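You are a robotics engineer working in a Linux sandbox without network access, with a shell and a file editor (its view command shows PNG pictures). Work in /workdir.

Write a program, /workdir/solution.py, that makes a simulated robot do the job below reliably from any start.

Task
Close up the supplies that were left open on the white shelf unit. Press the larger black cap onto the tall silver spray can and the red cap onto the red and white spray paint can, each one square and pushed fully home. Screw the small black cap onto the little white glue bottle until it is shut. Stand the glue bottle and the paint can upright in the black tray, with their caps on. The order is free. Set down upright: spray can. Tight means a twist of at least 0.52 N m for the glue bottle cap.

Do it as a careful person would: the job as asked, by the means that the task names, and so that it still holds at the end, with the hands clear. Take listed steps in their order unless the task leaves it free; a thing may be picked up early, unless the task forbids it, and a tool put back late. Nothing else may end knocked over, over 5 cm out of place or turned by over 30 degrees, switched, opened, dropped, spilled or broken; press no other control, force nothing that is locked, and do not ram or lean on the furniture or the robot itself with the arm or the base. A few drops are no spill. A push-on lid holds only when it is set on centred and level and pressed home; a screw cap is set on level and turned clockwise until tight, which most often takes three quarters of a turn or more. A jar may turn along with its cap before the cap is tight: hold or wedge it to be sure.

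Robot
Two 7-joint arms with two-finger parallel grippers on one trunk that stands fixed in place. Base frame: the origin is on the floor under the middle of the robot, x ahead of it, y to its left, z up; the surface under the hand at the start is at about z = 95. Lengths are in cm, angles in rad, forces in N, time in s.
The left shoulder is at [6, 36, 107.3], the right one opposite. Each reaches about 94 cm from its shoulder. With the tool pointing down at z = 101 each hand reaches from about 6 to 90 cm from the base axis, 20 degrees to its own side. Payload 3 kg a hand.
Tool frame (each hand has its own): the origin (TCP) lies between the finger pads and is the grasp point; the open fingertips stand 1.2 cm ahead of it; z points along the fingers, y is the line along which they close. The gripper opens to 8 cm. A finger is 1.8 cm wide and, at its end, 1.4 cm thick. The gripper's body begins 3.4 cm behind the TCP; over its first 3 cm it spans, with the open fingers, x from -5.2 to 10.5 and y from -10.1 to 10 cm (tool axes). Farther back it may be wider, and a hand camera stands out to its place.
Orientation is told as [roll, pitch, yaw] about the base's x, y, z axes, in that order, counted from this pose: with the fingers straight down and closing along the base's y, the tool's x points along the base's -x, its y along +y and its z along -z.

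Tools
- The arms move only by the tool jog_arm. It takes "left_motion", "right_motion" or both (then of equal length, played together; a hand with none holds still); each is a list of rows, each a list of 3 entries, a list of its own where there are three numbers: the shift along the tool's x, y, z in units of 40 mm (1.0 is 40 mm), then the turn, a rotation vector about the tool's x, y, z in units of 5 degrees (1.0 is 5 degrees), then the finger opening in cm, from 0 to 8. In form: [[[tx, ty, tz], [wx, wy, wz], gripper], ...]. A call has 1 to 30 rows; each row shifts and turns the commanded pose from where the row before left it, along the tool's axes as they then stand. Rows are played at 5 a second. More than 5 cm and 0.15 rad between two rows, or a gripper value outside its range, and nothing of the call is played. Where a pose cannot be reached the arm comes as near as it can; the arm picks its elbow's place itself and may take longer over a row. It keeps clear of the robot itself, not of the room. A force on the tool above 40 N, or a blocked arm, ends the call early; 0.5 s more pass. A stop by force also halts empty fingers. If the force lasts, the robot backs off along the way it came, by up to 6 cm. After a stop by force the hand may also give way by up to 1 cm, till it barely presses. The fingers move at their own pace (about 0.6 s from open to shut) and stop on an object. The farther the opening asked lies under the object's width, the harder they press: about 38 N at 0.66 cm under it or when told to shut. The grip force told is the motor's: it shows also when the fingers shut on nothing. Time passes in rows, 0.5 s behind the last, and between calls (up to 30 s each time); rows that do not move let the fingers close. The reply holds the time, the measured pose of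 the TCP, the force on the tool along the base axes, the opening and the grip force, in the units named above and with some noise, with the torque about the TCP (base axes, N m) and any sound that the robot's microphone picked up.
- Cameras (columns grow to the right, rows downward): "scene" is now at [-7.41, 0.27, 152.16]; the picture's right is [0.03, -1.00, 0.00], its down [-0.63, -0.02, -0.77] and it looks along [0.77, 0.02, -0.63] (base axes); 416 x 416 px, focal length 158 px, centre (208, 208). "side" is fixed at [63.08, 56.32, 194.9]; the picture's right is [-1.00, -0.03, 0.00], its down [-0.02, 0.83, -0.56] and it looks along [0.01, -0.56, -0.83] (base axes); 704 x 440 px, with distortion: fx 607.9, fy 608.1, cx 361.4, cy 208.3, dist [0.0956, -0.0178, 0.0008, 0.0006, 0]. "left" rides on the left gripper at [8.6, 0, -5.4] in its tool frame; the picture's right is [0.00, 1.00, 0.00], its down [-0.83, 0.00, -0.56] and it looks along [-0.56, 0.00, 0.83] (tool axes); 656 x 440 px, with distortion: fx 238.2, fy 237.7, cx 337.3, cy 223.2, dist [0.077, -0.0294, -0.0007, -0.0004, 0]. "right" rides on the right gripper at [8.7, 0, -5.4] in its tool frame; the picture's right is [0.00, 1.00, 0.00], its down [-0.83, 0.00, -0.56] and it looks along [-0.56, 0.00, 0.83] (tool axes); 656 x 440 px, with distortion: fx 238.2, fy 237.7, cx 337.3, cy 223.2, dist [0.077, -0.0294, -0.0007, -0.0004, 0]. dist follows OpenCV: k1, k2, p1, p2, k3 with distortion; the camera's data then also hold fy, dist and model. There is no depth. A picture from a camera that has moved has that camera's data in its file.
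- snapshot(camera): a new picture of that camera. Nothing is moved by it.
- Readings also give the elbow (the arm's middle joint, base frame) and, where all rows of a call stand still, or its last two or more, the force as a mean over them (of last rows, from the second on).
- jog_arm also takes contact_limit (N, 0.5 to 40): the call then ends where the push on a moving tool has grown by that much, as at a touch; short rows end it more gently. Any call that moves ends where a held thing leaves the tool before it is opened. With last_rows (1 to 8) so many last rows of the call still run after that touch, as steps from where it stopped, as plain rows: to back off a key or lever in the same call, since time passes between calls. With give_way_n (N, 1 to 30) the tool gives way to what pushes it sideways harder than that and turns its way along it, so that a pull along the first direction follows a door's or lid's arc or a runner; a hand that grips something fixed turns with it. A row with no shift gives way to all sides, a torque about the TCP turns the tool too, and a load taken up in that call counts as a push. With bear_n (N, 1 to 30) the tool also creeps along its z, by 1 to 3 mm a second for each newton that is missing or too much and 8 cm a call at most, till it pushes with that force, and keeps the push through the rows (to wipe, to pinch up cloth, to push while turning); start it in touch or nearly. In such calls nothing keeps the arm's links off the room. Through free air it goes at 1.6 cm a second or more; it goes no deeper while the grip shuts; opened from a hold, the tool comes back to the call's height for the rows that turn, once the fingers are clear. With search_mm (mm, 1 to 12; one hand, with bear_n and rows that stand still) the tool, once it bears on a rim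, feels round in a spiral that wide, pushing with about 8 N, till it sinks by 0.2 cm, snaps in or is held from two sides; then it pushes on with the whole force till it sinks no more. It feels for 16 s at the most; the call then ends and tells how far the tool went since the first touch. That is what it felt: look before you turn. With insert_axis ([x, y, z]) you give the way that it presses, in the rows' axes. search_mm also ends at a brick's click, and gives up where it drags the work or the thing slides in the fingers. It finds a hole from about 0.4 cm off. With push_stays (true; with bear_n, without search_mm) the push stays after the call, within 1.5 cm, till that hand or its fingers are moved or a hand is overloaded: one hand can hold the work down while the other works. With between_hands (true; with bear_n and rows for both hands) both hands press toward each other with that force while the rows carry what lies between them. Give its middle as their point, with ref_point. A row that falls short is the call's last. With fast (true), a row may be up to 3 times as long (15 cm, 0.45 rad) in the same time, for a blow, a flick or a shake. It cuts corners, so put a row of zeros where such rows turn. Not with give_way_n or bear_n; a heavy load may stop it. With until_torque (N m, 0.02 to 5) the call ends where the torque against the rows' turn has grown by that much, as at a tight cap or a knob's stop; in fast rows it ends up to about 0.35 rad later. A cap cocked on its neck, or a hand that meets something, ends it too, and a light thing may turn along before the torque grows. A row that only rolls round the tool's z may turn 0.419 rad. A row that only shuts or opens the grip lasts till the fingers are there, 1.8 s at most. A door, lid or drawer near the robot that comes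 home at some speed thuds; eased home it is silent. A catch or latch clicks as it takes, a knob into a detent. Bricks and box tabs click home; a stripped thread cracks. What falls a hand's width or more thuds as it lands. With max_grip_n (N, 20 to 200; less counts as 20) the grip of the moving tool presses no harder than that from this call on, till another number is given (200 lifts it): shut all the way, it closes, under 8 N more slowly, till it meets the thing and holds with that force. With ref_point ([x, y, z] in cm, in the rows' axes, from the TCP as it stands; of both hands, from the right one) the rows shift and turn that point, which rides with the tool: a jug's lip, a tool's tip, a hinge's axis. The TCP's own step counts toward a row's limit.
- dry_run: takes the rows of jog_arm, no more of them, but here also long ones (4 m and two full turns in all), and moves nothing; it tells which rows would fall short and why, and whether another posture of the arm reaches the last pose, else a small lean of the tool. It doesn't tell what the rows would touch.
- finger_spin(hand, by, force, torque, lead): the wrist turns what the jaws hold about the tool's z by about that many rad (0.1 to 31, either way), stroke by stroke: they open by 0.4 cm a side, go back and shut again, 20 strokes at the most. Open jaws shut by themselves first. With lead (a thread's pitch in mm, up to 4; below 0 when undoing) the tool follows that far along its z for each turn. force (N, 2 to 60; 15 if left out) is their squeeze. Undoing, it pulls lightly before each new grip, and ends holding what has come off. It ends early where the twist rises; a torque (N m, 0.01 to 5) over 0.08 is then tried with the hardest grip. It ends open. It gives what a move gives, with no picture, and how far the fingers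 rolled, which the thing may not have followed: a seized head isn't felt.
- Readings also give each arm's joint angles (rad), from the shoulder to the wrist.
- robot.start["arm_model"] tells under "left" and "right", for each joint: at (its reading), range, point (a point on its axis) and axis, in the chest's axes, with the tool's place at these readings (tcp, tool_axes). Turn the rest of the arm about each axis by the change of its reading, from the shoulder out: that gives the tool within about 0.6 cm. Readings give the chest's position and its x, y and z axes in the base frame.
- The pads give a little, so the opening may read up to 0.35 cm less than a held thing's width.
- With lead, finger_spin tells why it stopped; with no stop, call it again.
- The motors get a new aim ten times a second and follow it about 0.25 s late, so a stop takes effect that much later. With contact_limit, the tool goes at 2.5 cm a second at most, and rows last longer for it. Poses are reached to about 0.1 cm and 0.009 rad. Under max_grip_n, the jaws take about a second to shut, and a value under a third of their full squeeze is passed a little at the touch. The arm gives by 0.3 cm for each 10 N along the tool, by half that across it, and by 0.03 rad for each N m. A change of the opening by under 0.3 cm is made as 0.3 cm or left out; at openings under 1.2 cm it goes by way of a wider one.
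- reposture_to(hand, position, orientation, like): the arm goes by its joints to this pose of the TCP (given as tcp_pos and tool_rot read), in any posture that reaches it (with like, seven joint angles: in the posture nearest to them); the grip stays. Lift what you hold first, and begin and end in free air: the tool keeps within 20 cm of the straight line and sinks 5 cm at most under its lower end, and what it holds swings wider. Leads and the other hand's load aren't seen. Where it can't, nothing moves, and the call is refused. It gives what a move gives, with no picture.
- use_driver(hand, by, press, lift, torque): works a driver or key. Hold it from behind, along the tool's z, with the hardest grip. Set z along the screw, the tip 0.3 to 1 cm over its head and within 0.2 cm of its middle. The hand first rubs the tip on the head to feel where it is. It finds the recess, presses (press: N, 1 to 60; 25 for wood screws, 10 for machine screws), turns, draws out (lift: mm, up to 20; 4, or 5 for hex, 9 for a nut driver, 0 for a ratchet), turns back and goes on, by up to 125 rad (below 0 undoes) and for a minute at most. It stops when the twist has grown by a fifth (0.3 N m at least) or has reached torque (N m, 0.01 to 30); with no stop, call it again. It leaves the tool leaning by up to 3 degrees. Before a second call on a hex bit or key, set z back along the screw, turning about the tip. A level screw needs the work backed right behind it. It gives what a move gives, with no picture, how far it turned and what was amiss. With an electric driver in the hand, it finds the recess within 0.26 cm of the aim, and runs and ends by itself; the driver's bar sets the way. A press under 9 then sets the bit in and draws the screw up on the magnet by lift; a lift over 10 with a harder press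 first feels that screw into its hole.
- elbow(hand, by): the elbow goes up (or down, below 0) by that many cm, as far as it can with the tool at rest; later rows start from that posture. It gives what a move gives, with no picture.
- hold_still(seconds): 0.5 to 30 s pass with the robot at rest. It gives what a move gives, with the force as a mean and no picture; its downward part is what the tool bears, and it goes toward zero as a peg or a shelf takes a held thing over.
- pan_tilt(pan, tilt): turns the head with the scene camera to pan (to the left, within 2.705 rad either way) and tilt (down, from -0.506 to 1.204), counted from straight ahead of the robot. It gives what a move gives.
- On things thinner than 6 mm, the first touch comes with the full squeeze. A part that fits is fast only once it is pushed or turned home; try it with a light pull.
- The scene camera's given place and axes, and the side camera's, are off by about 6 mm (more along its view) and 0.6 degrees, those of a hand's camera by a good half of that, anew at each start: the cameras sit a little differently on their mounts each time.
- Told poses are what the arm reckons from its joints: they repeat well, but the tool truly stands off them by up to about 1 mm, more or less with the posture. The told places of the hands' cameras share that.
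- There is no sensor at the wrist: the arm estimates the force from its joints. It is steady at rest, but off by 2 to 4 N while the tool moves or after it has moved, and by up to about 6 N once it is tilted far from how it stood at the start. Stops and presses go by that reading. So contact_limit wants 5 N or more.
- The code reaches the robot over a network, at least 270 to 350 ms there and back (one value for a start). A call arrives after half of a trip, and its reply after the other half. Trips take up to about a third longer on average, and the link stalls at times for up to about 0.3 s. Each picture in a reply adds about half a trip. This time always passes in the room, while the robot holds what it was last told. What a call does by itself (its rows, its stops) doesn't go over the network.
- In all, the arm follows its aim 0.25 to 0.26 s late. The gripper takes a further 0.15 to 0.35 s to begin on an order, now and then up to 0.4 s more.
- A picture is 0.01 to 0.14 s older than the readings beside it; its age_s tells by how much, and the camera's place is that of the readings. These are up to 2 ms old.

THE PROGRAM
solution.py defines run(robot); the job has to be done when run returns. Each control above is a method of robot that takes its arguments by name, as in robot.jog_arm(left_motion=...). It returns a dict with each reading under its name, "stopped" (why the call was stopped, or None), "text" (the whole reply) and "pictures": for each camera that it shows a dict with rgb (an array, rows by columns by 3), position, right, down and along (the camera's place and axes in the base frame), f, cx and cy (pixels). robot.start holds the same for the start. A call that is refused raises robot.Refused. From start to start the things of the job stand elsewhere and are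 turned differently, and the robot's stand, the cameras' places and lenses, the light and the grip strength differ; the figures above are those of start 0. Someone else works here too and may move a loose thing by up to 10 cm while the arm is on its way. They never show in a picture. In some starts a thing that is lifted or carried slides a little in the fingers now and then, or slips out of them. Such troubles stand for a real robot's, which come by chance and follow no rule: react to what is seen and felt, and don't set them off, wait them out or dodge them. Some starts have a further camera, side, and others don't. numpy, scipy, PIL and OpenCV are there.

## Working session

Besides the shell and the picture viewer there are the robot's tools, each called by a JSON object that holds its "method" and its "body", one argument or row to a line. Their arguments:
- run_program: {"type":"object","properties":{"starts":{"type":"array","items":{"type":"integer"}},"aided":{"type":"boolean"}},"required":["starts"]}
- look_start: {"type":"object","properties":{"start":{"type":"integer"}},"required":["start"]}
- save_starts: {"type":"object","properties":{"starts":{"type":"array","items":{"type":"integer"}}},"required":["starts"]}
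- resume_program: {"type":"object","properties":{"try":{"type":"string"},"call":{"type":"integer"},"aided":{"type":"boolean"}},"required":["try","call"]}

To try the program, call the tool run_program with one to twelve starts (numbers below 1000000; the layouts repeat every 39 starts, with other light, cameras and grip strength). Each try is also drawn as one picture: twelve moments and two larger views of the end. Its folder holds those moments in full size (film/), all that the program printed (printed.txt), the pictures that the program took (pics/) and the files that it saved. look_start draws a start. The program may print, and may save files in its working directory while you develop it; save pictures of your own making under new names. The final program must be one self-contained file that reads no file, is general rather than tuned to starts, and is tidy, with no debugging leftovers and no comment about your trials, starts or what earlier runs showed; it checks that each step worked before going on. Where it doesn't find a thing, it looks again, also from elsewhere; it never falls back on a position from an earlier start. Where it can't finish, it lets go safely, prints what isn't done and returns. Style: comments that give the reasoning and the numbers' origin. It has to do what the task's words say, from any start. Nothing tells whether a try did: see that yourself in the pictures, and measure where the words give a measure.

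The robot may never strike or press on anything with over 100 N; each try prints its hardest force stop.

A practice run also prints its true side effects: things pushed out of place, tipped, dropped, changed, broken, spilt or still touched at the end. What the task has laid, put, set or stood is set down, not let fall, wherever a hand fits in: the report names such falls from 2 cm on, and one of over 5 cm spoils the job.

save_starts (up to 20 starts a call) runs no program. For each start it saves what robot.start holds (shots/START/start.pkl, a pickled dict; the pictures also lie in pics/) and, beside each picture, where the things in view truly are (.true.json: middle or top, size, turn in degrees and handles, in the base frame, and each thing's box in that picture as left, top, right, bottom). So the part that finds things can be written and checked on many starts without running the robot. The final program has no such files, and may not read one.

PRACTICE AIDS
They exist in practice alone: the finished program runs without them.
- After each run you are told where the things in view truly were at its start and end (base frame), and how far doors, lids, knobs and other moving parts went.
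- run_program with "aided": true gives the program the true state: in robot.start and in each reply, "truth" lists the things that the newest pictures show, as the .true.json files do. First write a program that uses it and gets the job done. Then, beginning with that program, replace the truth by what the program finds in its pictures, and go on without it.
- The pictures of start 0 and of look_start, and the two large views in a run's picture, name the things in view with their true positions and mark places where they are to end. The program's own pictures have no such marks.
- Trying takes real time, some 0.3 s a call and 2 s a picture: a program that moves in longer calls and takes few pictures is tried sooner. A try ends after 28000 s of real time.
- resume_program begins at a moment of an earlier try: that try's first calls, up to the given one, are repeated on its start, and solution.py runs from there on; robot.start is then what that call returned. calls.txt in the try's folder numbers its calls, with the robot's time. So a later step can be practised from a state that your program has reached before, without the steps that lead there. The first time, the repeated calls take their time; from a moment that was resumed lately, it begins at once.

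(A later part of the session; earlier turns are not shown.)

{"method": "run_program", "body": {
  "starts": [16,18,20,27,28,30,31,33,17,21,23,24],
  "aided": true
}}

```text
start 16: the program ran to its end; ended at 1045 s after 478 calls; force stops 0; side effects: hair spray/cap tipped; hair spray/cap on the floor; picture: runs/022_start16/film.png
truly, at the start (base frame, cm): hair spray can middle [60.0, 16.8, 108.1], turned -140.0 degrees; spray can middle [67.2, -4.5, 103.9], turned 88.0 degrees; glue bottle middle [55.6, -27.9, 100.3], turned 124.0 degrees; black tray middle [80.5, -16.7, 98.5], turned 126.0 degrees; hair spray button middle [60.0, 16.8, 122.5], slid to -0.0 (shut 0.0, open 0.4); glue bottle cap middle [53.0, -20.5, 95.8], turned -45.0 degrees; lid middle [46.0, -7.8, 97.6], turned -45.0 degrees
truly, at the end (base frame, cm): hair spray can middle [60.0, 16.8, 108.1], turned -140.0 degrees; spray can middle [79.1, -15.0, 104.3], turned 74.0 degrees; glue bottle middle [75.9, -23.6, 100.7], turned -152.0 degrees; black tray middle [80.5, -16.7, 98.5], turned 126.0 degrees; hanging socket bar middle [56.3, 71.8, 124.5], turned -105.0 degrees
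truly, parts that move: hair spray button slides from 0 (shut) to 4 (open) mm: -0 at the start, -0 to 4 on the way, -0 at the end
Looking again: the left hand did not get through
Looking again: the black cap is not where it was
Looking again: the black cap is not where it was
Looking again: the left hand did not get the black cap
Looking again: the left hand did not get the black cap
Looking again: the left hand did not get the black cap
Looking again: the left hand did not get the black cap
Looking again: the left hand did not get the black cap
Looking again: the left hand did not get the black cap
Looking again: stopped in row 1 (left hand): the held thing left the tool; the commanded pose is now the measured one
Looking again: the black cap has left the left hand
Not done: the black cap lies on its side; the black cap is not on

start 18: the program ran to its end; ended at 1472 s after 693 calls; force stops 0; side effects: none; picture: runs/022_start18/film.png
truly, at the start (base frame, cm): hair spray can middle [73.0, -13.6, 108.1], turned -87.0 degrees; spray can middle [75.8, -41.5, 103.9], turned -146.0 degrees; glue bottle middle [64.4, -23.7, 100.3], turned -158.0 degrees; black tray middle [92.7, -24.9, 98.5], turned 131.0 degrees; glue bottle cap middle [54.0, -33.6, 95.8], turned -45.0 degrees
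truly, at the end (base frame, cm): hair spray can middle [73.0, -13.6, 108.1], turned -87.0 degrees; spray can middle [75.8, -41.5, 103.9], turned -146.0 degrees; glue bottle middle [64.4, -23.7, 100.3], turned -158.0 degrees; black tray middle [92.7, -24.9, 98.5], turned 131.0 degrees; hanging socket bar middle [52.8, 47.4, 124.6], turned -104.0 degrees; delta printer plug middle [50.0, 48.1, 116.0], turned -104.0 degrees
truly, parts that move: hair spray button slides from 0 (shut) to 4 (open) mm: -0 at the start, -0 to -0 on the way, -0 at the end
Looking again: stopped (left hand): the held thing left the tool; the commanded pose is now the measured one
Looking again: the red cap has left the left hand
Not done: the black cap is not on; the red cap is not on; the glue cap is not on; the glue cap is not tight; the glue bottle does not stand in the tray; the paint can does not stand in the tray

start 20: the program ran to its end; ended at 781 s after 355 calls; force stops 0; side effects: none; picture: runs/022_start20/film.png
truly, at the start (base frame, cm): hair spray can middle [81.8, 13.7, 108.1], turned -13.0 degrees; spray can middle [74.2, 7.3, 103.9], turned -125.0 degrees; glue bottle middle [72.1, -5.9, 100.3], turned -127.0 degrees; black tray middle [87.3, -13.0, 98.5], turned -49.0 degrees; hair spray button middle [81.8, 13.7, 122.5], slid to -0.0 (shut 0.0, open 0.4); lid middle [43.9, -5.7, 97.6], turned -45.0 degrees
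truly, at the end (base frame, cm): hair spray can middle [81.8, 13.6, 108.1], turned -14.0 degrees; spray can middle [84.3, -12.7, 104.3], turned -140.0 degrees; glue bottle middle [82.9, -20.7, 100.7], turned -149.0 degrees; black tray middle [87.3, -13.0, 98.5], turned -49.0 degrees; hanging socket bar middle [52.7, 75.3, 124.5], turned -105.0 degrees; delta printer plug middle [49.9, 76.0, 115.9], turned -105.0 degrees
truly, parts that move: hair spray button slides from 0 (shut) to 4 (open) mm: -0 at the start, -0 to -0 on the way, -0 at the end
Done.

start 27: the program ran to its end; ended at 546 s after 242 calls; force stops 0; side effects: hair spray/cap tipped; hair spray/cap is still touched; ledge bottle/cap is still touched; picture: runs/022_start27/film.png
truly, at the start (base frame, cm): hair spray can middle [67.8, 13.1, 108.1], turned -67.0 degrees; spray can middle [46.2, -7.8, 103.9], turned 135.0 degrees; glue bottle middle [74.0, -29.2, 100.3], turned 78.0 degrees; black tray middle [87.0, -3.2, 98.5], turned -22.0 degrees; hair spray button middle [67.8, 13.1, 122.5], slid to -0.0 (shut 0.0, open 0.4); hair spray cap middle [51.0, 11.4, 97.2], turned -45.0 degrees; glue bottle cap middle [43.2, -16.2, 95.8], turned -45.0 degrees
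truly, at the end (base frame, cm): hair spray can middle [67.8, 13.1, 108.1], turned -67.0 degrees; spray can middle [46.2, -7.9, 103.9], turned 135.0 degrees; glue bottle middle [73.9, -29.0, 104.0], turned 76.0 degrees; black tray middle [87.0, -3.2, 98.5], turned -22.0 degrees; glue bottle cap middle [73.8, -29.1, 109.0], turned -148.0 degrees; hair spray cap middle [29.9, 48.7, 134.8], turned 10.0 degrees; lid middle [46.2, -7.9, 112.3], turned -59.0 degrees; hair spray button middle [67.8, 13.1, 122.5], slid to -0.0 (shut 0.0, open 0.4)
truly, parts that move: hair spray button slides from 0 (shut) to 4 (open) mm: -0 at the start, -0 to -0 on the way, -0 at the end; scrap crusher front roller turns from 0 (shut) to 360 (open) degrees: -0 at the start, -0 to -0 on the way, -0 at the end
Looking again: the black cap has left the left hand
solution.py:1501: RuntimeWarning: divide by zero encountered in scalar divide
  load.shape = load.shape.narrowed(self.body.width(hand) / grip_width(self.world.load[hand]))
solution.py:199: RuntimeWarning: invalid value encountered in scalar multiply
  return Turned(*[(r * share, *rest) for r, *rest in self.profile])
  a = op(a[slice1], a[slice2])
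.pi * max(r, 1.5) / pitch / 2))
                ~~~^^^^^^^^^^^^^^^^^^^^^^^^^^^^^^^^^^^^^^^^^^
OverflowError: cannot convert float infinity to integer

start 28: the program ran to its end; ended at 733 s after 335 calls; force stops 0; side effects: none; picture: runs/022_start28/film.png
truly, at the start (base frame, cm): hair spray can middle [69.7, 12.8, 108.1], turned -24.0 degrees; spray can middle [58.1, -8.0, 103.9], turned -127.0 degrees; glue bottle middle [81.0, -30.6, 100.3], turned -79.0 degrees; black tray middle [94.8, -8.6, 98.5], turned 79.0 degrees; hair spray button middle [69.7, 12.8, 122.5], slid to -0.0 (shut 0.0, open 0.4)
truly, at the end (base frame, cm): hair spray can middle [69.6, 12.8, 108.1], turned -25.0 degrees; spray can middle [87.2, -9.3, 104.3], turned -125.0 degrees; glue bottle middle [85.0, -1.2, 100.7], turned 43.0 degrees; black tray middle [94.8, -8.6, 98.5], turned 79.0 degrees; hanging socket bar middle [56.3, 71.8, 124.5], turned -105.0 degrees; delta printer plug middle [53.5, 72.5, 115.9], turned -105.0 degrees
truly, parts that move: hair spray button slides from 0 (shut) to 4 (open) mm: -0 at the start, -0 to -0 on the way, -0 at the end
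Done.

start 30: the program ran to its end; ended at 534 s after 199 calls; force stops 0; side effects: none; picture: runs/022_start30/film.png
truly, at the start (base frame, cm): hair spray can middle [67.0, 16.4, 108.1], turned 43.0 degrees; spray can middle [53.3, -0.4, 103.9], turned -31.0 degrees; glue bottle middle [49.4, -20.5, 100.3], turned 34.0 degrees; black tray middle [89.4, 1.2, 98.5], turned 162.0 degrees; hair spray button middle [67.0, 16.4, 122.5], slid to -0.0 (shut 0.0, open 0.4); hair spray cap middle [50.4, 17.5, 97.2], turned -45.0 degrees
truly, at the end (base frame, cm): hair spray can middle [67.0, 16.4, 108.1], turned 43.0 degrees; spray can middle [53.3, -0.4, 103.9], turned -31.0 degrees; glue bottle middle [49.4, -20.5, 100.3], turned 34.0 degrees; black tray middle [89.4, 1.2, 98.5], turned 162.0 degrees; hanging socket bar middle [52.7, 75.3, 124.5], turned -105.0 degrees
truly, parts that move: hair spray button slides from 0 (shut) to 4 (open) mm: -0 at the start, -0 to -0 on the way, -0 at the end
Looking again: stopped in row 1 (left hand): the held thing left the tool; the commanded pose is now the measured one
Looking again: the red cap has left the left hand
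Not done: the red cap was not found; the black cap is not on; the red cap is not on; the glue cap is not on; the glue cap is not tight; the glue bottle does not stand in the tray; the paint can does not stand in the tray

start 31: the program ran to its end; ended at 362 s after 148 calls; force stops 0; side effects: ledge bottle/cap on the floor; picture: runs/022_start31/film.png
truly, at the start (base frame, cm): hair spray can middle [61.2, 26.5, 108.1], turned 127.0 degrees; spray can middle [52.8, -17.1, 103.9], turned -121.0 degrees; glue bottle middle [66.8, -27.2, 100.3], turned -129.0 degrees; black tray middle [80.8, -16.1, 98.5], turned -145.0 degrees; hair spray button middle [61.2, 26.5, 122.5], slid to -0.0 (shut 0.0, open 0.4); hair spray cap middle [50.6, 11.0, 97.2], turned -45.0 degrees; glue bottle cap middle [42.9, -16.5, 95.8], turned -45.0 degrees; lid middle [35.8, -3.8, 97.6], turned -45.0 degrees
truly, at the end (base frame, cm): hair spray can middle [61.2, 26.6, 108.2], turned 127.0 degrees; spray can middle [75.0, -11.3, 104.3], turned -122.0 degrees; glue bottle middle [66.8, -27.2, 100.3], turned -129.0 degrees; black tray middle [80.8, -16.1, 98.5], turned -145.0 degrees; hanging socket bar middle [52.7, 75.3, 124.5], turned -105.0 degrees; hair spray cap middle [61.2, 26.6, 123.0], turned -44.0 degrees; hair spray button middle [61.2, 26.6, 122.5], slid to -0.0 (shut 0.0, open 0.4)
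truly, parts that move: hair spray button slides from 0 (shut) to 4 (open) mm: -0 at the start, -0 to -0 on the way, -0 at the end
Not done: the glue cap lies on its side; the glue cap is not on; the glue cap is not tight; the glue bottle does not stand in the tray

start 33: the program ran to its end; ended at 840 s after 341 calls; force stops 0; side effects: none; picture: runs/022_start33/film.png
truly, at the start (base frame, cm): hair spray can middle [68.2, 19.8, 108.1], turned 95.0 degrees; spray can middle [63.3, 3.1, 103.9], turned 103.0 degrees; glue bottle middle [67.0, -34.6, 100.3], turned 13.0 degrees; black tray middle [81.0, -16.9, 98.5], turned -115.0 degrees; hair spray button middle [68.2, 19.8, 122.5], slid to -0.0 (shut 0.0, open 0.4); glue bottle cap middle [48.8, -16.2, 95.8], turned -45.0 degrees; lid middle [41.7, -3.5, 97.6], turned -45.0 degrees
truly, at the end (base frame, cm): hair spray can middle [68.2, 19.9, 108.1], turned 95.0 degrees; spray can middle [79.9, -18.8, 104.3], turned 73.0 degrees; glue bottle middle [75.2, -10.6, 100.7], turned 92.0 degrees; black tray middle [81.0, -16.9, 98.5], turned -115.0 degrees; hanging socket bar middle [52.7, 75.3, 124.5], turned -105.0 degrees; delta printer plug middle [49.9, 76.0, 115.9], turned -105.0 degrees
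truly, parts that move: hair spray button slides from 0 (shut) to 4 (open) mm: -0 at the start, -0 to -0 on the way, -0 at the end; scrap crusher front roller turns from 0 (shut) to 360 (open) degrees: -0 at the start, -0 to -0 on the way, -0 at the end
Looking again: stopped (right hand): the held thing left the tool; the commanded pose is now the measured one
Looking again: the glue cap has left the right hand
Done.

start 17: the program ran to its end; ended at 487 s after 227 calls; force stops 0; side effects: none; picture: runs/022_start17/film.png
truly, at the start (base frame, cm): hair spray can middle [64.1, 23.1, 108.1], turned 179.0 degrees; spray can middle [49.1, 12.5, 103.9], turned 12.0 degrees; glue bottle middle [69.5, -9.8, 100.3], turned -30.0 degrees; black tray middle [81.1, 8.3, 98.5], turned -43.0 degrees; hair spray button middle [64.1, 23.1, 122.5], slid to -0.0 (shut 0.0, open 0.4); hair spray cap middle [57.0, 17.4, 97.2], turned -45.0 degrees
truly, at the end (base frame, cm): hair spray can middle [64.1, 23.2, 108.2], turned 178.0 degrees; spray can middle [74.7, 4.5, 104.3], turned -3.0 degrees; glue bottle middle [79.2, 10.2, 100.7], turned 77.0 degrees; black tray middle [81.1, 8.3, 98.5], turned -43.0 degrees; hanging socket bar middle [52.7, 75.3, 124.5], turned -105.0 degrees; delta printer plug middle [49.9, 76.0, 115.9], turned -105.0 degrees; hair spray cap middle [64.1, 23.2, 123.0], turned -76.0 degrees; hair spray button middle [64.1, 23.2, 122.5], slid to -0.0 (shut 0.0, open 0.4)
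truly, parts that move: hair spray button slides from 0 (shut) to 4 (open) mm: -0 at the start, -0 to -0 on the way, -0 at the end
Done.

start 21: the program ran to its end; ended at 514 s after 231 calls; force stops 0; side effects: none; picture: runs/022_start21/film.png
truly, at the start (base frame, cm): hair spray can middle [65.8, 23.1, 108.1], turned 91.0 degrees; spray can middle [47.9, 13.9, 103.9], turned 91.0 degrees; glue bottle middle [46.7, -17.3, 100.3], turned 166.0 degrees; black tray middle [85.6, 4.0, 98.5], turned 66.0 degrees; hair spray button middle [65.8, 23.1, 122.5], slid to -0.0 (shut 0.0, open 0.4); lid middle [43.1, 3.5, 97.6], turned -45.0 degrees
truly, at the end (base frame, cm): hair spray can middle [65.8, 23.1, 108.2], turned 90.0 degrees; spray can middle [78.5, 11.9, 104.3], turned 76.0 degrees; glue bottle middle [82.2, 2.9, 100.7], turned -168.0 degrees; black tray middle [85.6, 4.0, 98.5], turned 66.0 degrees; hanging socket bar middle [52.7, 75.3, 124.5], turned -105.0 degrees; delta printer plug middle [49.9, 76.0, 115.9], turned -105.0 degrees
truly, parts that move: hair spray button slides from 0 (shut) to 4 (open) mm: -0 at the start, -0 to -0 on the way, -0 at the end; scrap crusher front roller turns from 0 (shut) to 360 (open) degrees: -0 at the start, -0 to -0 on the way, -0 at the end; scrap crusher rear roller turns from 0 (shut) to 360 (open) degrees: -0 at the start, -0 to -0 on the way, -0 at the end
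Done.

start 23: the program ran to its end; ended at 482 s after 224 calls; force stops 0; side effects: none; picture: runs/022_start23/film.png
truly, at the start (base frame, cm): hair spray can middle [58.3, 0.7, 108.1], turned -145.0 degrees; spray can middle [61.5, -16.5, 103.9], turned -4.0 degrees; glue bottle middle [71.6, -37.2, 100.3], turned -93.0 degrees; black tray middle [97.1, -16.7, 98.5], turned 153.0 degrees; hair spray button middle [58.3, 0.7, 122.5], slid to -0.0 (shut 0.0, open 0.4); lid middle [51.7, -20.6, 97.6], turned -45.0 degrees; glue bottle cap middle [58.8, -33.3, 95.8], turned -45.0 degrees
truly, at the end (base frame, cm): hair spray can middle [58.3, 0.7, 108.1], turned -145.0 degrees; spray can middle [94.1, -18.1, 104.3], turned 11.0 degrees; glue bottle middle [95.6, -25.3, 100.7], turned 76.0 degrees; black tray middle [97.1, -16.7, 98.5], turned 153.0 degrees; hanging socket bar middle [59.8, 61.2, 124.5], turned -105.0 degrees; delta printer plug middle [57.0, 61.9, 115.9], turned -105.0 degrees
truly, parts that move: hair spray button slides from 0 (shut) to 4 (open) mm: -0 at the start, -0 to -0 on the way, -0 at the end
Done.

start 24: the program ran to its end; ended at 492 s after 223 calls; force stops 0; side effects: none; picture: runs/022_start24/film.png
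truly, at the start (base frame, cm): hair spray can middle [68.8, 26.7, 108.1], turned -4.0 degrees; spray can middle [57.8, 13.9, 103.9], turned 51.0 degrees; glue bottle middle [47.2, -9.2, 100.3], turned -110.0 degrees; black tray middle [88.1, 7.4, 98.5], turned 20.0 degrees; hair spray button middle [68.8, 26.7, 122.5], slid to -0.0 (shut 0.0, open 0.4)
truly, at the end (base frame, cm): hair spray can middle [68.8, 26.6, 108.1], turned -4.0 degrees; spray can middle [83.7, 13.5, 104.3], turned 6.0 degrees; glue bottle middle [88.3, -1.5, 100.7], turned -38.0 degrees; black tray middle [88.1, 7.4, 98.5], turned 20.0 degrees; hanging socket bar middle [52.7, 75.3, 124.5], turned -105.0 degrees; delta printer plug middle [49.9, 76.0, 115.9], turned -105.0 degrees
truly, parts that move: hair spray button slides from 0 (shut) to 4 (open) mm: -0 at the start, -0 to -0 on the way, -0 at the end; scrap crusher front roller turns from 0 (shut) to 360 (open) degrees: -0 at the start, -0 to -0 on the way, -0 at the end; scrap crusher rear roller turns from 0 (shut) to 360 (open) degrees: -0 at the start, -0 to -0 on the way, -0 at the end; scrap crusher chip drawer slides from 0 (shut) to 115 (open) mm: 0 at the start, 0 to 0 on the way, 0 at the end
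Done.
```

```bash
cd /workdir; python3 dev/sum.py 022_start16 2600; echo; grep "^== \|FAULT" runs/022_start16/log.txt | grep -v "lower\|let_go" | cut -c1-60 | head -40 | tr '\n' ';'
```

```text
16 | FAULT invert:black cap ; #41 refused ; FAULT? open True 90 ; FAULT felt open: True ; #50[feel_open] black cap in hand [-0.89,0.04,1.2]t41 ; #53[feel_open] black cap in hand [-1.23,0.03,1.18]t30 ; ! the left hand did not get the black cap ; FAULT done ; #60[feel_open] black cap in hand [-1.34,0.01,0.49]t37 ; FAULT? open False 37 ; #62[feel_open] black cap in hand [-1.45,0.12,0.05]t31 ; #63[feel_open] black cap in hand [-1.75,0.06,0.28]t48 ; #64[feel_open] black cap in hand [-1.81,0.05,-0.2]t69 ; #65[feel_open] black cap in hand [-1.61,0.04,-0.01]t60 ; ! the left hand did not get through ; FAULT? open True 60 ; ! false press_cap ; #87[set_down ] black cap [46.6,4.6,98.3]->[46.0,4.0,97.2]t180 ; low black cap 0.31 [take blac] ; #130 STOP stopped in row 2 (left hand): the force on the tool cha ; #130 click  ; #137 click ; ! false press_cap ; low black cap 0.29 [set_down ] ; ! the black cap is not where it was ; low black cap 0.27 [take blac] ; ! the black cap is not where it was ; low black cap 0.29 [take blac] ; FAULT? open False 90 ; #247[feel_open] black cap in hand [-0.59,0.02,0.35]t127 ; ! the left hand did not get the black cap ; FAULT? open False 132 ; ! the left hand did not get the black cap ; FAULT? open False 132 ; ! the left hand did not get the black cap ; FAULT? open False 132 ; ! the left hand did not get the black cap ; FAULT? open False 132 ; ! the left hand did not get the black cap ; FAULT? open False 133 ; ! the left hand did not get the black cap ; FAULT? open False 133 ; #329 STOP stopped in row 1 (left hand): the held thing left the t ; #329 click  ; #329[feel_open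] black cap in hand [-0.27,3.25,3.19]t82 ; ! stopped in row 1 (left hand): the held thing left the tool; the comm ; #332 thud ; #395[tighten r] glue bottle in hand [0.14,-0.13,5.86]t2 ; #417[tighten r] glue bottle in hand [-0.01,-0.19,5.64]t1 ; #420[tighten r] glue bottle in hand [-0.16,-0.04,5.86]t1 ; #421[tighten r] glue bottle in hand [0.12,-0.09,5.84]t1 ; #438[tighten r] glue bottle in hand [-0.12,-0.07,5.78]t0 | real 2882s cpu 168s

== survey;FAULT invert:black cap;== take black cap right lean-0 cost2.6 to[60.8, 7.1, 95.0];== turn_over right;== feel_opening right;FAULT? open True 90;FAULT felt open: True;FAULT done;== turn_over right;== feel_opening right;FAULT? open False 37;== turn_over right;== feel_opening right;FAULT? open True 60;== press_cap right;== put_aside right;== set_down right;== take red cap left lean-15 cost1.4 to[67.3, -4.4, 109.7];== press_cap left;== take black cap left lean-0 cost1.4 to[59.9, 17.0, 120.8];== press_cap left;== put_aside left;== set_down left;== find_missing;== take black cap left lean-0 cost0.6 to[39.1, -3.1, 95.0];== find_missing;== take black cap right lean-0 cost0.6 to[39.4, -2.9, 95.0];== turn_over right;== feel_opening right;FAULT? open False 90;== turn_over right;== feel_opening right;FAULT? open False 132;== turn_over right;== feel_opening right;FAULT? open False 132;== turn_over right;== feel_opening right;FAULT? open False 132;== turn_over right;
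```

```bash
cd /workdir && for s in 18 20 27 28 30 31 33; do python3 dev/sum.py 022_start$s 900; done
```

```text
18 | FAULT invert:red cap ; ! false turn_over ; #47 STOP stopped in row 2 (left hand): the force on the tool cha ; #47[set_down ] red cap in hand [-0.24,-0.0,3.58]t0 ; FAULT done ; ! false turn_over ; #130[turn_over] red cap in hand [0.04,-0.11,1.19]t90 ; ! false turn_over ; #158[turn_over] red cap in hand [-0.02,-0.06,1.71]t89 ; ! false turn_over ; #187[turn_over] red cap in hand [0.11,-0.11,1.42]t90 ; ! false turn_over ; #194[set_down ] red cap in hand [-0.13,-0.01,1.47]t0 ; #216[turn_over] red cap in hand [0.05,-0.1,1.41]t90 ; ! false turn_over ; #225[set_down ] red cap in hand [-0.18,0.03,1.48]t0 ; #251[turn_over] red cap in hand [0.07,-0.1,1.21]t90 ; ! false turn_over ; ! false turn_over ; ! false turn_over ; #336[turn_over] red cap in hand [0.11,-0.11,1.24]t90 ; ! false turn_over ; #366[turn_over] red cap in hand [0.13,-0.05,1.28]t90 ; ! false turn_over ; #395 STOP stopped (left hand):  | real 3972s cpu 224s
20 | FAULT invert:glue cap ; FAULT? open True 90 ; FAULT felt open: True ; ! false turn_over ; #63[set_down ] glue cap [46.2,7.0,96.4]->[46.2,6.9,95.8]t180 ; FAULT done ; low black cap 0.31 [press_cap] ; FAULT? open False 90 ; #203[set_down ] glue cap in hand [-0.04,0.04,0.61]t4 ; #210[set_down ] glue cap [48.3,-3.6,95.9]->[49.1,-3.4,95.8]t0 ; ! false set_down | real 2490s cpu 173s
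27 | FAULT lay:black cap ; #45[set_down ] black cap [48.9,12.7,98.0]->[49.1,12.2,97.9]t93 ; FAULT done ; #120[set_down ] black cap in hand [-1.47,-0.03,1.29]t180 ; #121[set_down ] black cap in hand [-1.16,-0.04,1.09]t180 ; #123[set_down ] black cap in hand [-0.75,-0.06,0.78]t180 ; #124[set_down ] black cap in hand [-0.5,-0.05,0.65]t180 ; #126[set_down ] black cap in hand [-0.04,-0.06,0.31]t180 ; low black cap 0.27 [set_down ] ; low black cap 0.27 [take blac] ; FAULT? open False 90 ; #176[feel_open] black cap in hand [-0.97,0.03,0.41]t135 ; #180[feel_open] black cap in hand [-0.1,0.98,2.3]t145 ; #181[feel_open] black cap in hand [-0.12,0.87,2.89]t159 ; ! the black cap has left the left hand ; #184[find_miss] black cap [46.8,-3.4,137.2]->[44.8,-5.2,131.2]t69 ; #186[find_miss] black cap [44.8,-5.2,131.2]->[52.7,-4.9,128.6]t73 ; #187[find_miss] black cap [52.7,-4.9,128.6]->[59.2,-3.7,127.8]t60 ;  | real 1589s cpu 138s
28 | FAULT lay:glue cap ; ! false set_down ; FAULT done ; FAULT? open True 90 ; ! false start_thread ; #250[tighten r] glue bottle in hand [0.1,-0.22,5.84]t1 ; #272[tighten r] glue bottle in hand [-0.07,-0.1,5.68]t1 ; #275[tighten r] glue bottle in hand [-0.3,-0.01,5.91]t1 ; #276[tighten r] glue bottle in hand [0.23,-0.2,5.77]t1 ; ! false set_down | real 2365s cpu 172s
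30 | FAULT lay:red cap ; #45[set_down ] red cap [61.7,-25.5,98.3]->[62.2,-25.2,98.2]t90 ; FAULT done ; FAULT? open False 90 ; #114[feel_open] red cap in hand [-0.61,0.04,1.01]t127 ; #117 STOP stopped in row 1 (left hand): the held thing left the t ; #117[feel_open] red cap in hand [-0.17,4.31,3.72]t90 ; ! stopped in row 1 (left hand): the held thing left the tool; the comm ; #120 thud | real 1407s cpu 168s
31 | FAULT drop:glue cap ; #93 thud | real 1003s cpu 92s
33 | FAULT drop:black cap ; #64[take blac] black cap in hand [-6.51,-0.33,7.81]t0 ; FAULT? open True 90 ; ! false press_cap ; low black cap 0.28 [press_cap] ; #164 STOP stopped (right hand): the held thing left the tool; the ; #164[start_thr] glue cap in hand [-2.58,-1.61,8.65]t0 ; ! stopped (right hand): the held thing left the tool; the commanded po ; FAULT? open True 90 ; ! false start_thread ; #256[tighten r] glue bottle in hand [0.1,-0.14,5.81]t1 ; #279[tighten r] glue bottle in hand [0.0,0.01,5.65]t1 ; #286[tighten r] glue bottle in hand [0.19,-0.22,5.87]t3 ; #296[tighten r] glue bottle in hand [-0.06,-0.06,5.79]t5 ; #306[set_down ] glue bottle in hand [0.14,0.11,5.79]t6 | real 2495s cpu 208s
```

```bash
cd /workdir && grep -n "" runs/022_start18/log.txt | sed -n 36,62p | cut -c1-170; echo ....; grep -A75 "^== tighten" runs/022_start33/log.txt | grep "<\|==\|rep" | cut -c1-170 | head -20
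```

```text
36:   glue cap [53.9, -33.7] m0.79 s12.0 err[-0.6, -0.5, 0.1]mm tilt0.0/0 (old)
37:FAULT invert:red cap
38:== take red cap left lean-0 cost0.6 to[46.9, -20.9, 95.0]
39:#29 jog l t83.0 p[29.98, 47.99, 138.02] F[-1.0, -0.0, 1.2] Tz0.06,-0.01 w7.99,0.0
40:#30 rep l t87.5 p[56.11, 23.57, 128.5] F[-0.8, -1.8, -0.4] Tz-0.02,0.12 w7.99,0.1
41:#31 rep l t89.7 p[46.83, -20.98, 106.4] F[-1.7, -1.6, 0.6] Tz0.04,-0.02 w7.99,0.0
42:#32 snap left
43:   FIT confirm red cap m0.53 e0.67 s1.00 moved[-0.3, 0.2, 0.0] err[-1.5, -0.1, -0.2]mm tilt0.0/0
44:#33 jog l t94.2 p[46.86, -20.87, 98.95] F[-0.5, -1.4, -0.2] Tz-0.03,0.02 w7.99,0.0
45:#34 jog l t96.7 p[46.85, -20.88, 98.96] F[-1.2, -1.7, 0.4] Tz-0.01,0.04 w5.96,16.9
46:#35 jog l t99.0 p[46.91, -20.83, 102.41] F[-1.7, -0.9, 1.1] Tz-0.08,0.02 w5.51,18.4 <red cap in hand [-0.03, 0.06, 3.71]t0>
47:== turn_over left
48:#36 jog r t100.5 p[30.02, -47.98, 138.0] F[-0.8, 0.5, 1.2] Tz0.03,-0.08 w7.99,0.0
49:#37 rep l t105.0 p[50.34, -17.91, 116.15] F[-3.6, 0.4, 1.3] Tz0.22,0.0 w5.48,17.7
50:#38 rep l t108.2 p[59.56, -6.61, 138.07] F[-2.2, 0.3, 4.1] Tz0.16,0.04 w5.48,17.8
51:#39 rep r t112.8 p[41.02, -40.36, 146.92] F[0.0, -2.0, 0.9] Tz0.23,0.07 w7.99,0.1
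52:#40 rep r t115.4 p[59.61, -18.11, 137.99] F[0.5, -2.7, 0.7] Tz0.29,-0.04 w7.99,0.1
53:#41 rep r t116.5 p[58.76, -17.95, 137.7] F[1.4, -3.1, 1.2] Tz0.36,-0.07 w7.99,0.1
54:#42 rep r t117.6 p[58.55, -17.98, 137.73] F[0.9, -2.5, 1.3] Tz0.33,0.09 w7.99,0.0
55:#43 rep r t118.7 p[58.74, -17.99, 137.71] F[0.9, -2.9, 1.1] Tz0.34,0.03 w7.99,0.0
56:!! SURPRISE false turn_over
57:== put_aside left
58:== set_down left
59:#44 rep l t122.3 p[46.91, -9.01, 121.23] F[-0.4, 0.4, 0.6] Tz0.04,0.35 w5.48,17.7
60:#45 rep l t124.3 p[48.99, -15.5, 102.47] F[-0.4, 1.1, 1.1] Tz0.06,0.32 w5.48,17.9
61:#46 snap left
62:== lower left
....
== tighten right
#249 rep r t660.6 p[56.76, -14.03, 119.22] F[0.3, 1.0, -0.2] Tz-0.01,0.04 w3.67,43.7
#250 rep r t662.7 p[40.36, -0.75, 115.62] F[-0.7, -0.3, 1.0] Tz0.01,0.04 w3.67,43.4
#252 rep l t670.4 p[41.78, 22.78, 120.75] F[-0.7, -1.0, -3.8] Tz0.29,0.02 w5.75,0.0
#253 rep l t673.0 p[42.53, 6.66, 109.37] F[2.5, -1.0, -2.9] Tz0.23,0.06 w5.75,0.0
#256 jog r t679.0 p[40.35, -0.78, 115.61] F[2.0, -0.6, 0.4] Tz0.06,0.39 w5.38,0.2 <glue bottle in hand [0.1, -0.14, 5.81]t1>
#279 jog r t714.7 p[40.48, -0.85, 115.55] F[3.2, 1.5, 1.0] Tz0.08,0.21 w3.67,43.8 <glue bottle in hand [0.0, 0.01, 5.65]t1>
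#286 jog r t730.5 p[40.36, -0.82, 115.67] F[0.5, 0.3, 0.3] Tz0.05,0.43 w3.65,43.7 <glue bottle in hand [0.19, -0.22, 5.87]t3>
#296 jog r t745.8 p[40.46, -0.86, 115.59] F[-0.1, -2.0, 0.3] Tz0.04,0.2 w3.65,43.8 <glue bottle in hand [-0.06, -0.06, 5.79]t5>
#302 rep l t759.7 p[42.17, 23.19, 120.66] F[0.9, -0.2, -1.3] Tz0.11,-0.01 w5.78,0.0
#303 rep l t762.3 p[29.98, 47.98, 137.96] F[0.2, -1.8, -0.6] Tz-0.15,0.04 w5.78,0.0
== set_down right
#304 rep r t766.0 p[60.59, -8.96, 121.17] F[-0.6, 0.2, -1.0] Tz-0.1,-0.18 w3.65,43.6
#305 rep r t768.0 p[74.92, -10.94, 114.99] F[-0.8, -0.7, 0.5] Tz-0.07,-0.14 w3.65,43.4
#306 snap right <glue bottle in hand [0.14, 0.11, 5.79]t6>
== lower right
== let_go right
#316 jog r t785.9 p[74.87, -10.94, 106.48] F[-0.2, 0.7, 1.8] Tz0.01,-0.12 w5.35,0.1 <glue bottle [74.8, -10.9, 100.9]->[75.2, -10.6, 100.7]t0>
```

```bash
cd /workdir && grep "^#.* jog" runs/022_start33/log.txt | awk -F'[# ]' '$2>=246 && $2<=306' | awk '{print $1,$3,$5,$6,$7,$8,$9,$10,$11,$12}' | sed 's/, /,/g' | awk 'NR<14 || NR%3==0' | head -32
```

```text
#246 r p[67.14,-34.65,106.12] F[-0.7,0.2,12.4] Tz0.1,0.0 w3.67,43.5
#247 r p[67.02,-34.7,109.93] F[0.0,-0.3,-1.0] Tz0.03,0.01 w3.67,44.1
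#251 l p[30.01,47.98,138.0] F[0.2,0.5,-2.9] Tz0.08,-0.01 w5.75,0.1
#254 l p[40.64,-0.46,108.08] F[0.5,0.1,-3.8] Tz0.34,0.06 w5.75,0.0
#255 l p[40.56,-0.45,108.04] F[-0.8,-0.2,-2.8] Tz0.32,0.05 w3.95,43.3
#256 r p[40.35,-0.78,115.61] F[2.0,-0.6,0.4] Tz0.06,0.39 w5.38,0.2
#257 r p[40.35,-0.78,115.6] F[-0.2,0.7,-0.3] Tz0.06,0.38 w5.38,0.0
#258 r p[40.35,-0.78,115.6] F[1.7,0.4,-0.6] Tz-0.02,0.36 w5.38,0.1
#259 r p[40.35,-0.78,115.6] F[2.2,1.0,-0.2] Tz0.0,0.37 w5.38,0.1
#260 r p[40.39,-0.77,115.62] F[2.6,2.5,-0.2] Tz0.0,0.54 w3.67,43.7
#261 r p[40.4,-0.76,115.61] F[-0.8,0.2,-0.7] Tz0.03,0.53 w3.67,43.4
#262 r p[40.43,-0.75,115.6] F[0.8,0.8,0.4] Tz0.15,0.51 w3.67,43.8
#263 r p[40.44,-0.79,115.6] F[-1.0,3.0,1.1] Tz0.08,0.52 w3.67,43.8
#265 r p[40.43,-0.73,115.58] F[0.9,1.0,0.0] Tz0.06,0.25 w3.67,43.6
#268 r p[40.45,-0.77,115.57] F[1.9,2.0,-0.6] Tz0.04,0.22 w3.67,44.0
#271 r p[40.45,-0.77,115.57] F[3.1,1.7,0.3] Tz-0.03,0.29 w3.67,44.6
#274 r p[40.48,-0.81,115.57] F[5.2,2.1,-1.1] Tz0.1,0.19 w3.67,43.2
#277 r p[40.53,-0.77,115.56] F[3.9,2.0,0.7] Tz0.09,0.2 w3.67,43.4
#280 r p[40.49,-0.86,115.55] F[4.0,1.7,-0.4] Tz-0.03,0.26 w3.67,43.8
#283 r p[40.43,-0.79,115.61] F[0.7,1.4,1.3] Tz0.01,0.28 w5.38,0.1
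#286 r p[40.36,-0.82,115.67] F[0.5,0.3,0.3] Tz0.05,0.43 w3.65,43.7
#289 r p[40.37,-0.78,115.65] F[-3.0,-0.8,-0.8] Tz0.01,0.34 w3.65,43.5
#292 r p[40.38,-0.78,115.66] F[-2.0,1.6,1.5] Tz0.53,-0.16 w3.65,43.7
#295 r p[40.4,-0.82,115.63] F[-2.5,-0.9,0.6] Tz0.65,-0.37 w3.65,43.6
#298 r p[40.45,-0.76,115.58] F[0.7,-0.6,1.2] Tz0.95,-0.64 w3.65,43.6
#301 l p[42.55,6.67,109.4] F[0.5,-2.2,-2.7] Tz0.21,0.0 w5.78,0.1
```

```bash
cd /workdir && ls && wc -l src/*.py && cat build.sh
```

```text
build.sh
cam.py
dev
e.py
ehelp.py
explib.py
kin.py
lib.py
mont.py
pics
runs
shots
snaps.py
solution.py
src
src_ctx4_backup
src_ctx5_backup
start0
truth.py
v
    49 src/a_head.py
   122 src/b_arm.py
   213 src/c_shapes.py
   341 src/d_vision.py
    42 src/dev_fault.py
    78 src/dev_log.py
    17 src/dev_x1.py
     8 src/dev_x2.py
   212 src/e_plan.py
   274 src/f_world.py
   113 src/g_body.py
   507 src/h_job.py
  1976 total
#!/bin/bash
# usage: build.sh [dev parts...]  -> solution.py ; lib.py is always the plain program
cd /workdir; cat src/[a-z]_*.py > lib.py; cp lib.py solution.py
for p in "$@"; do cat src/dev_$p.py >> solution.py; done
```

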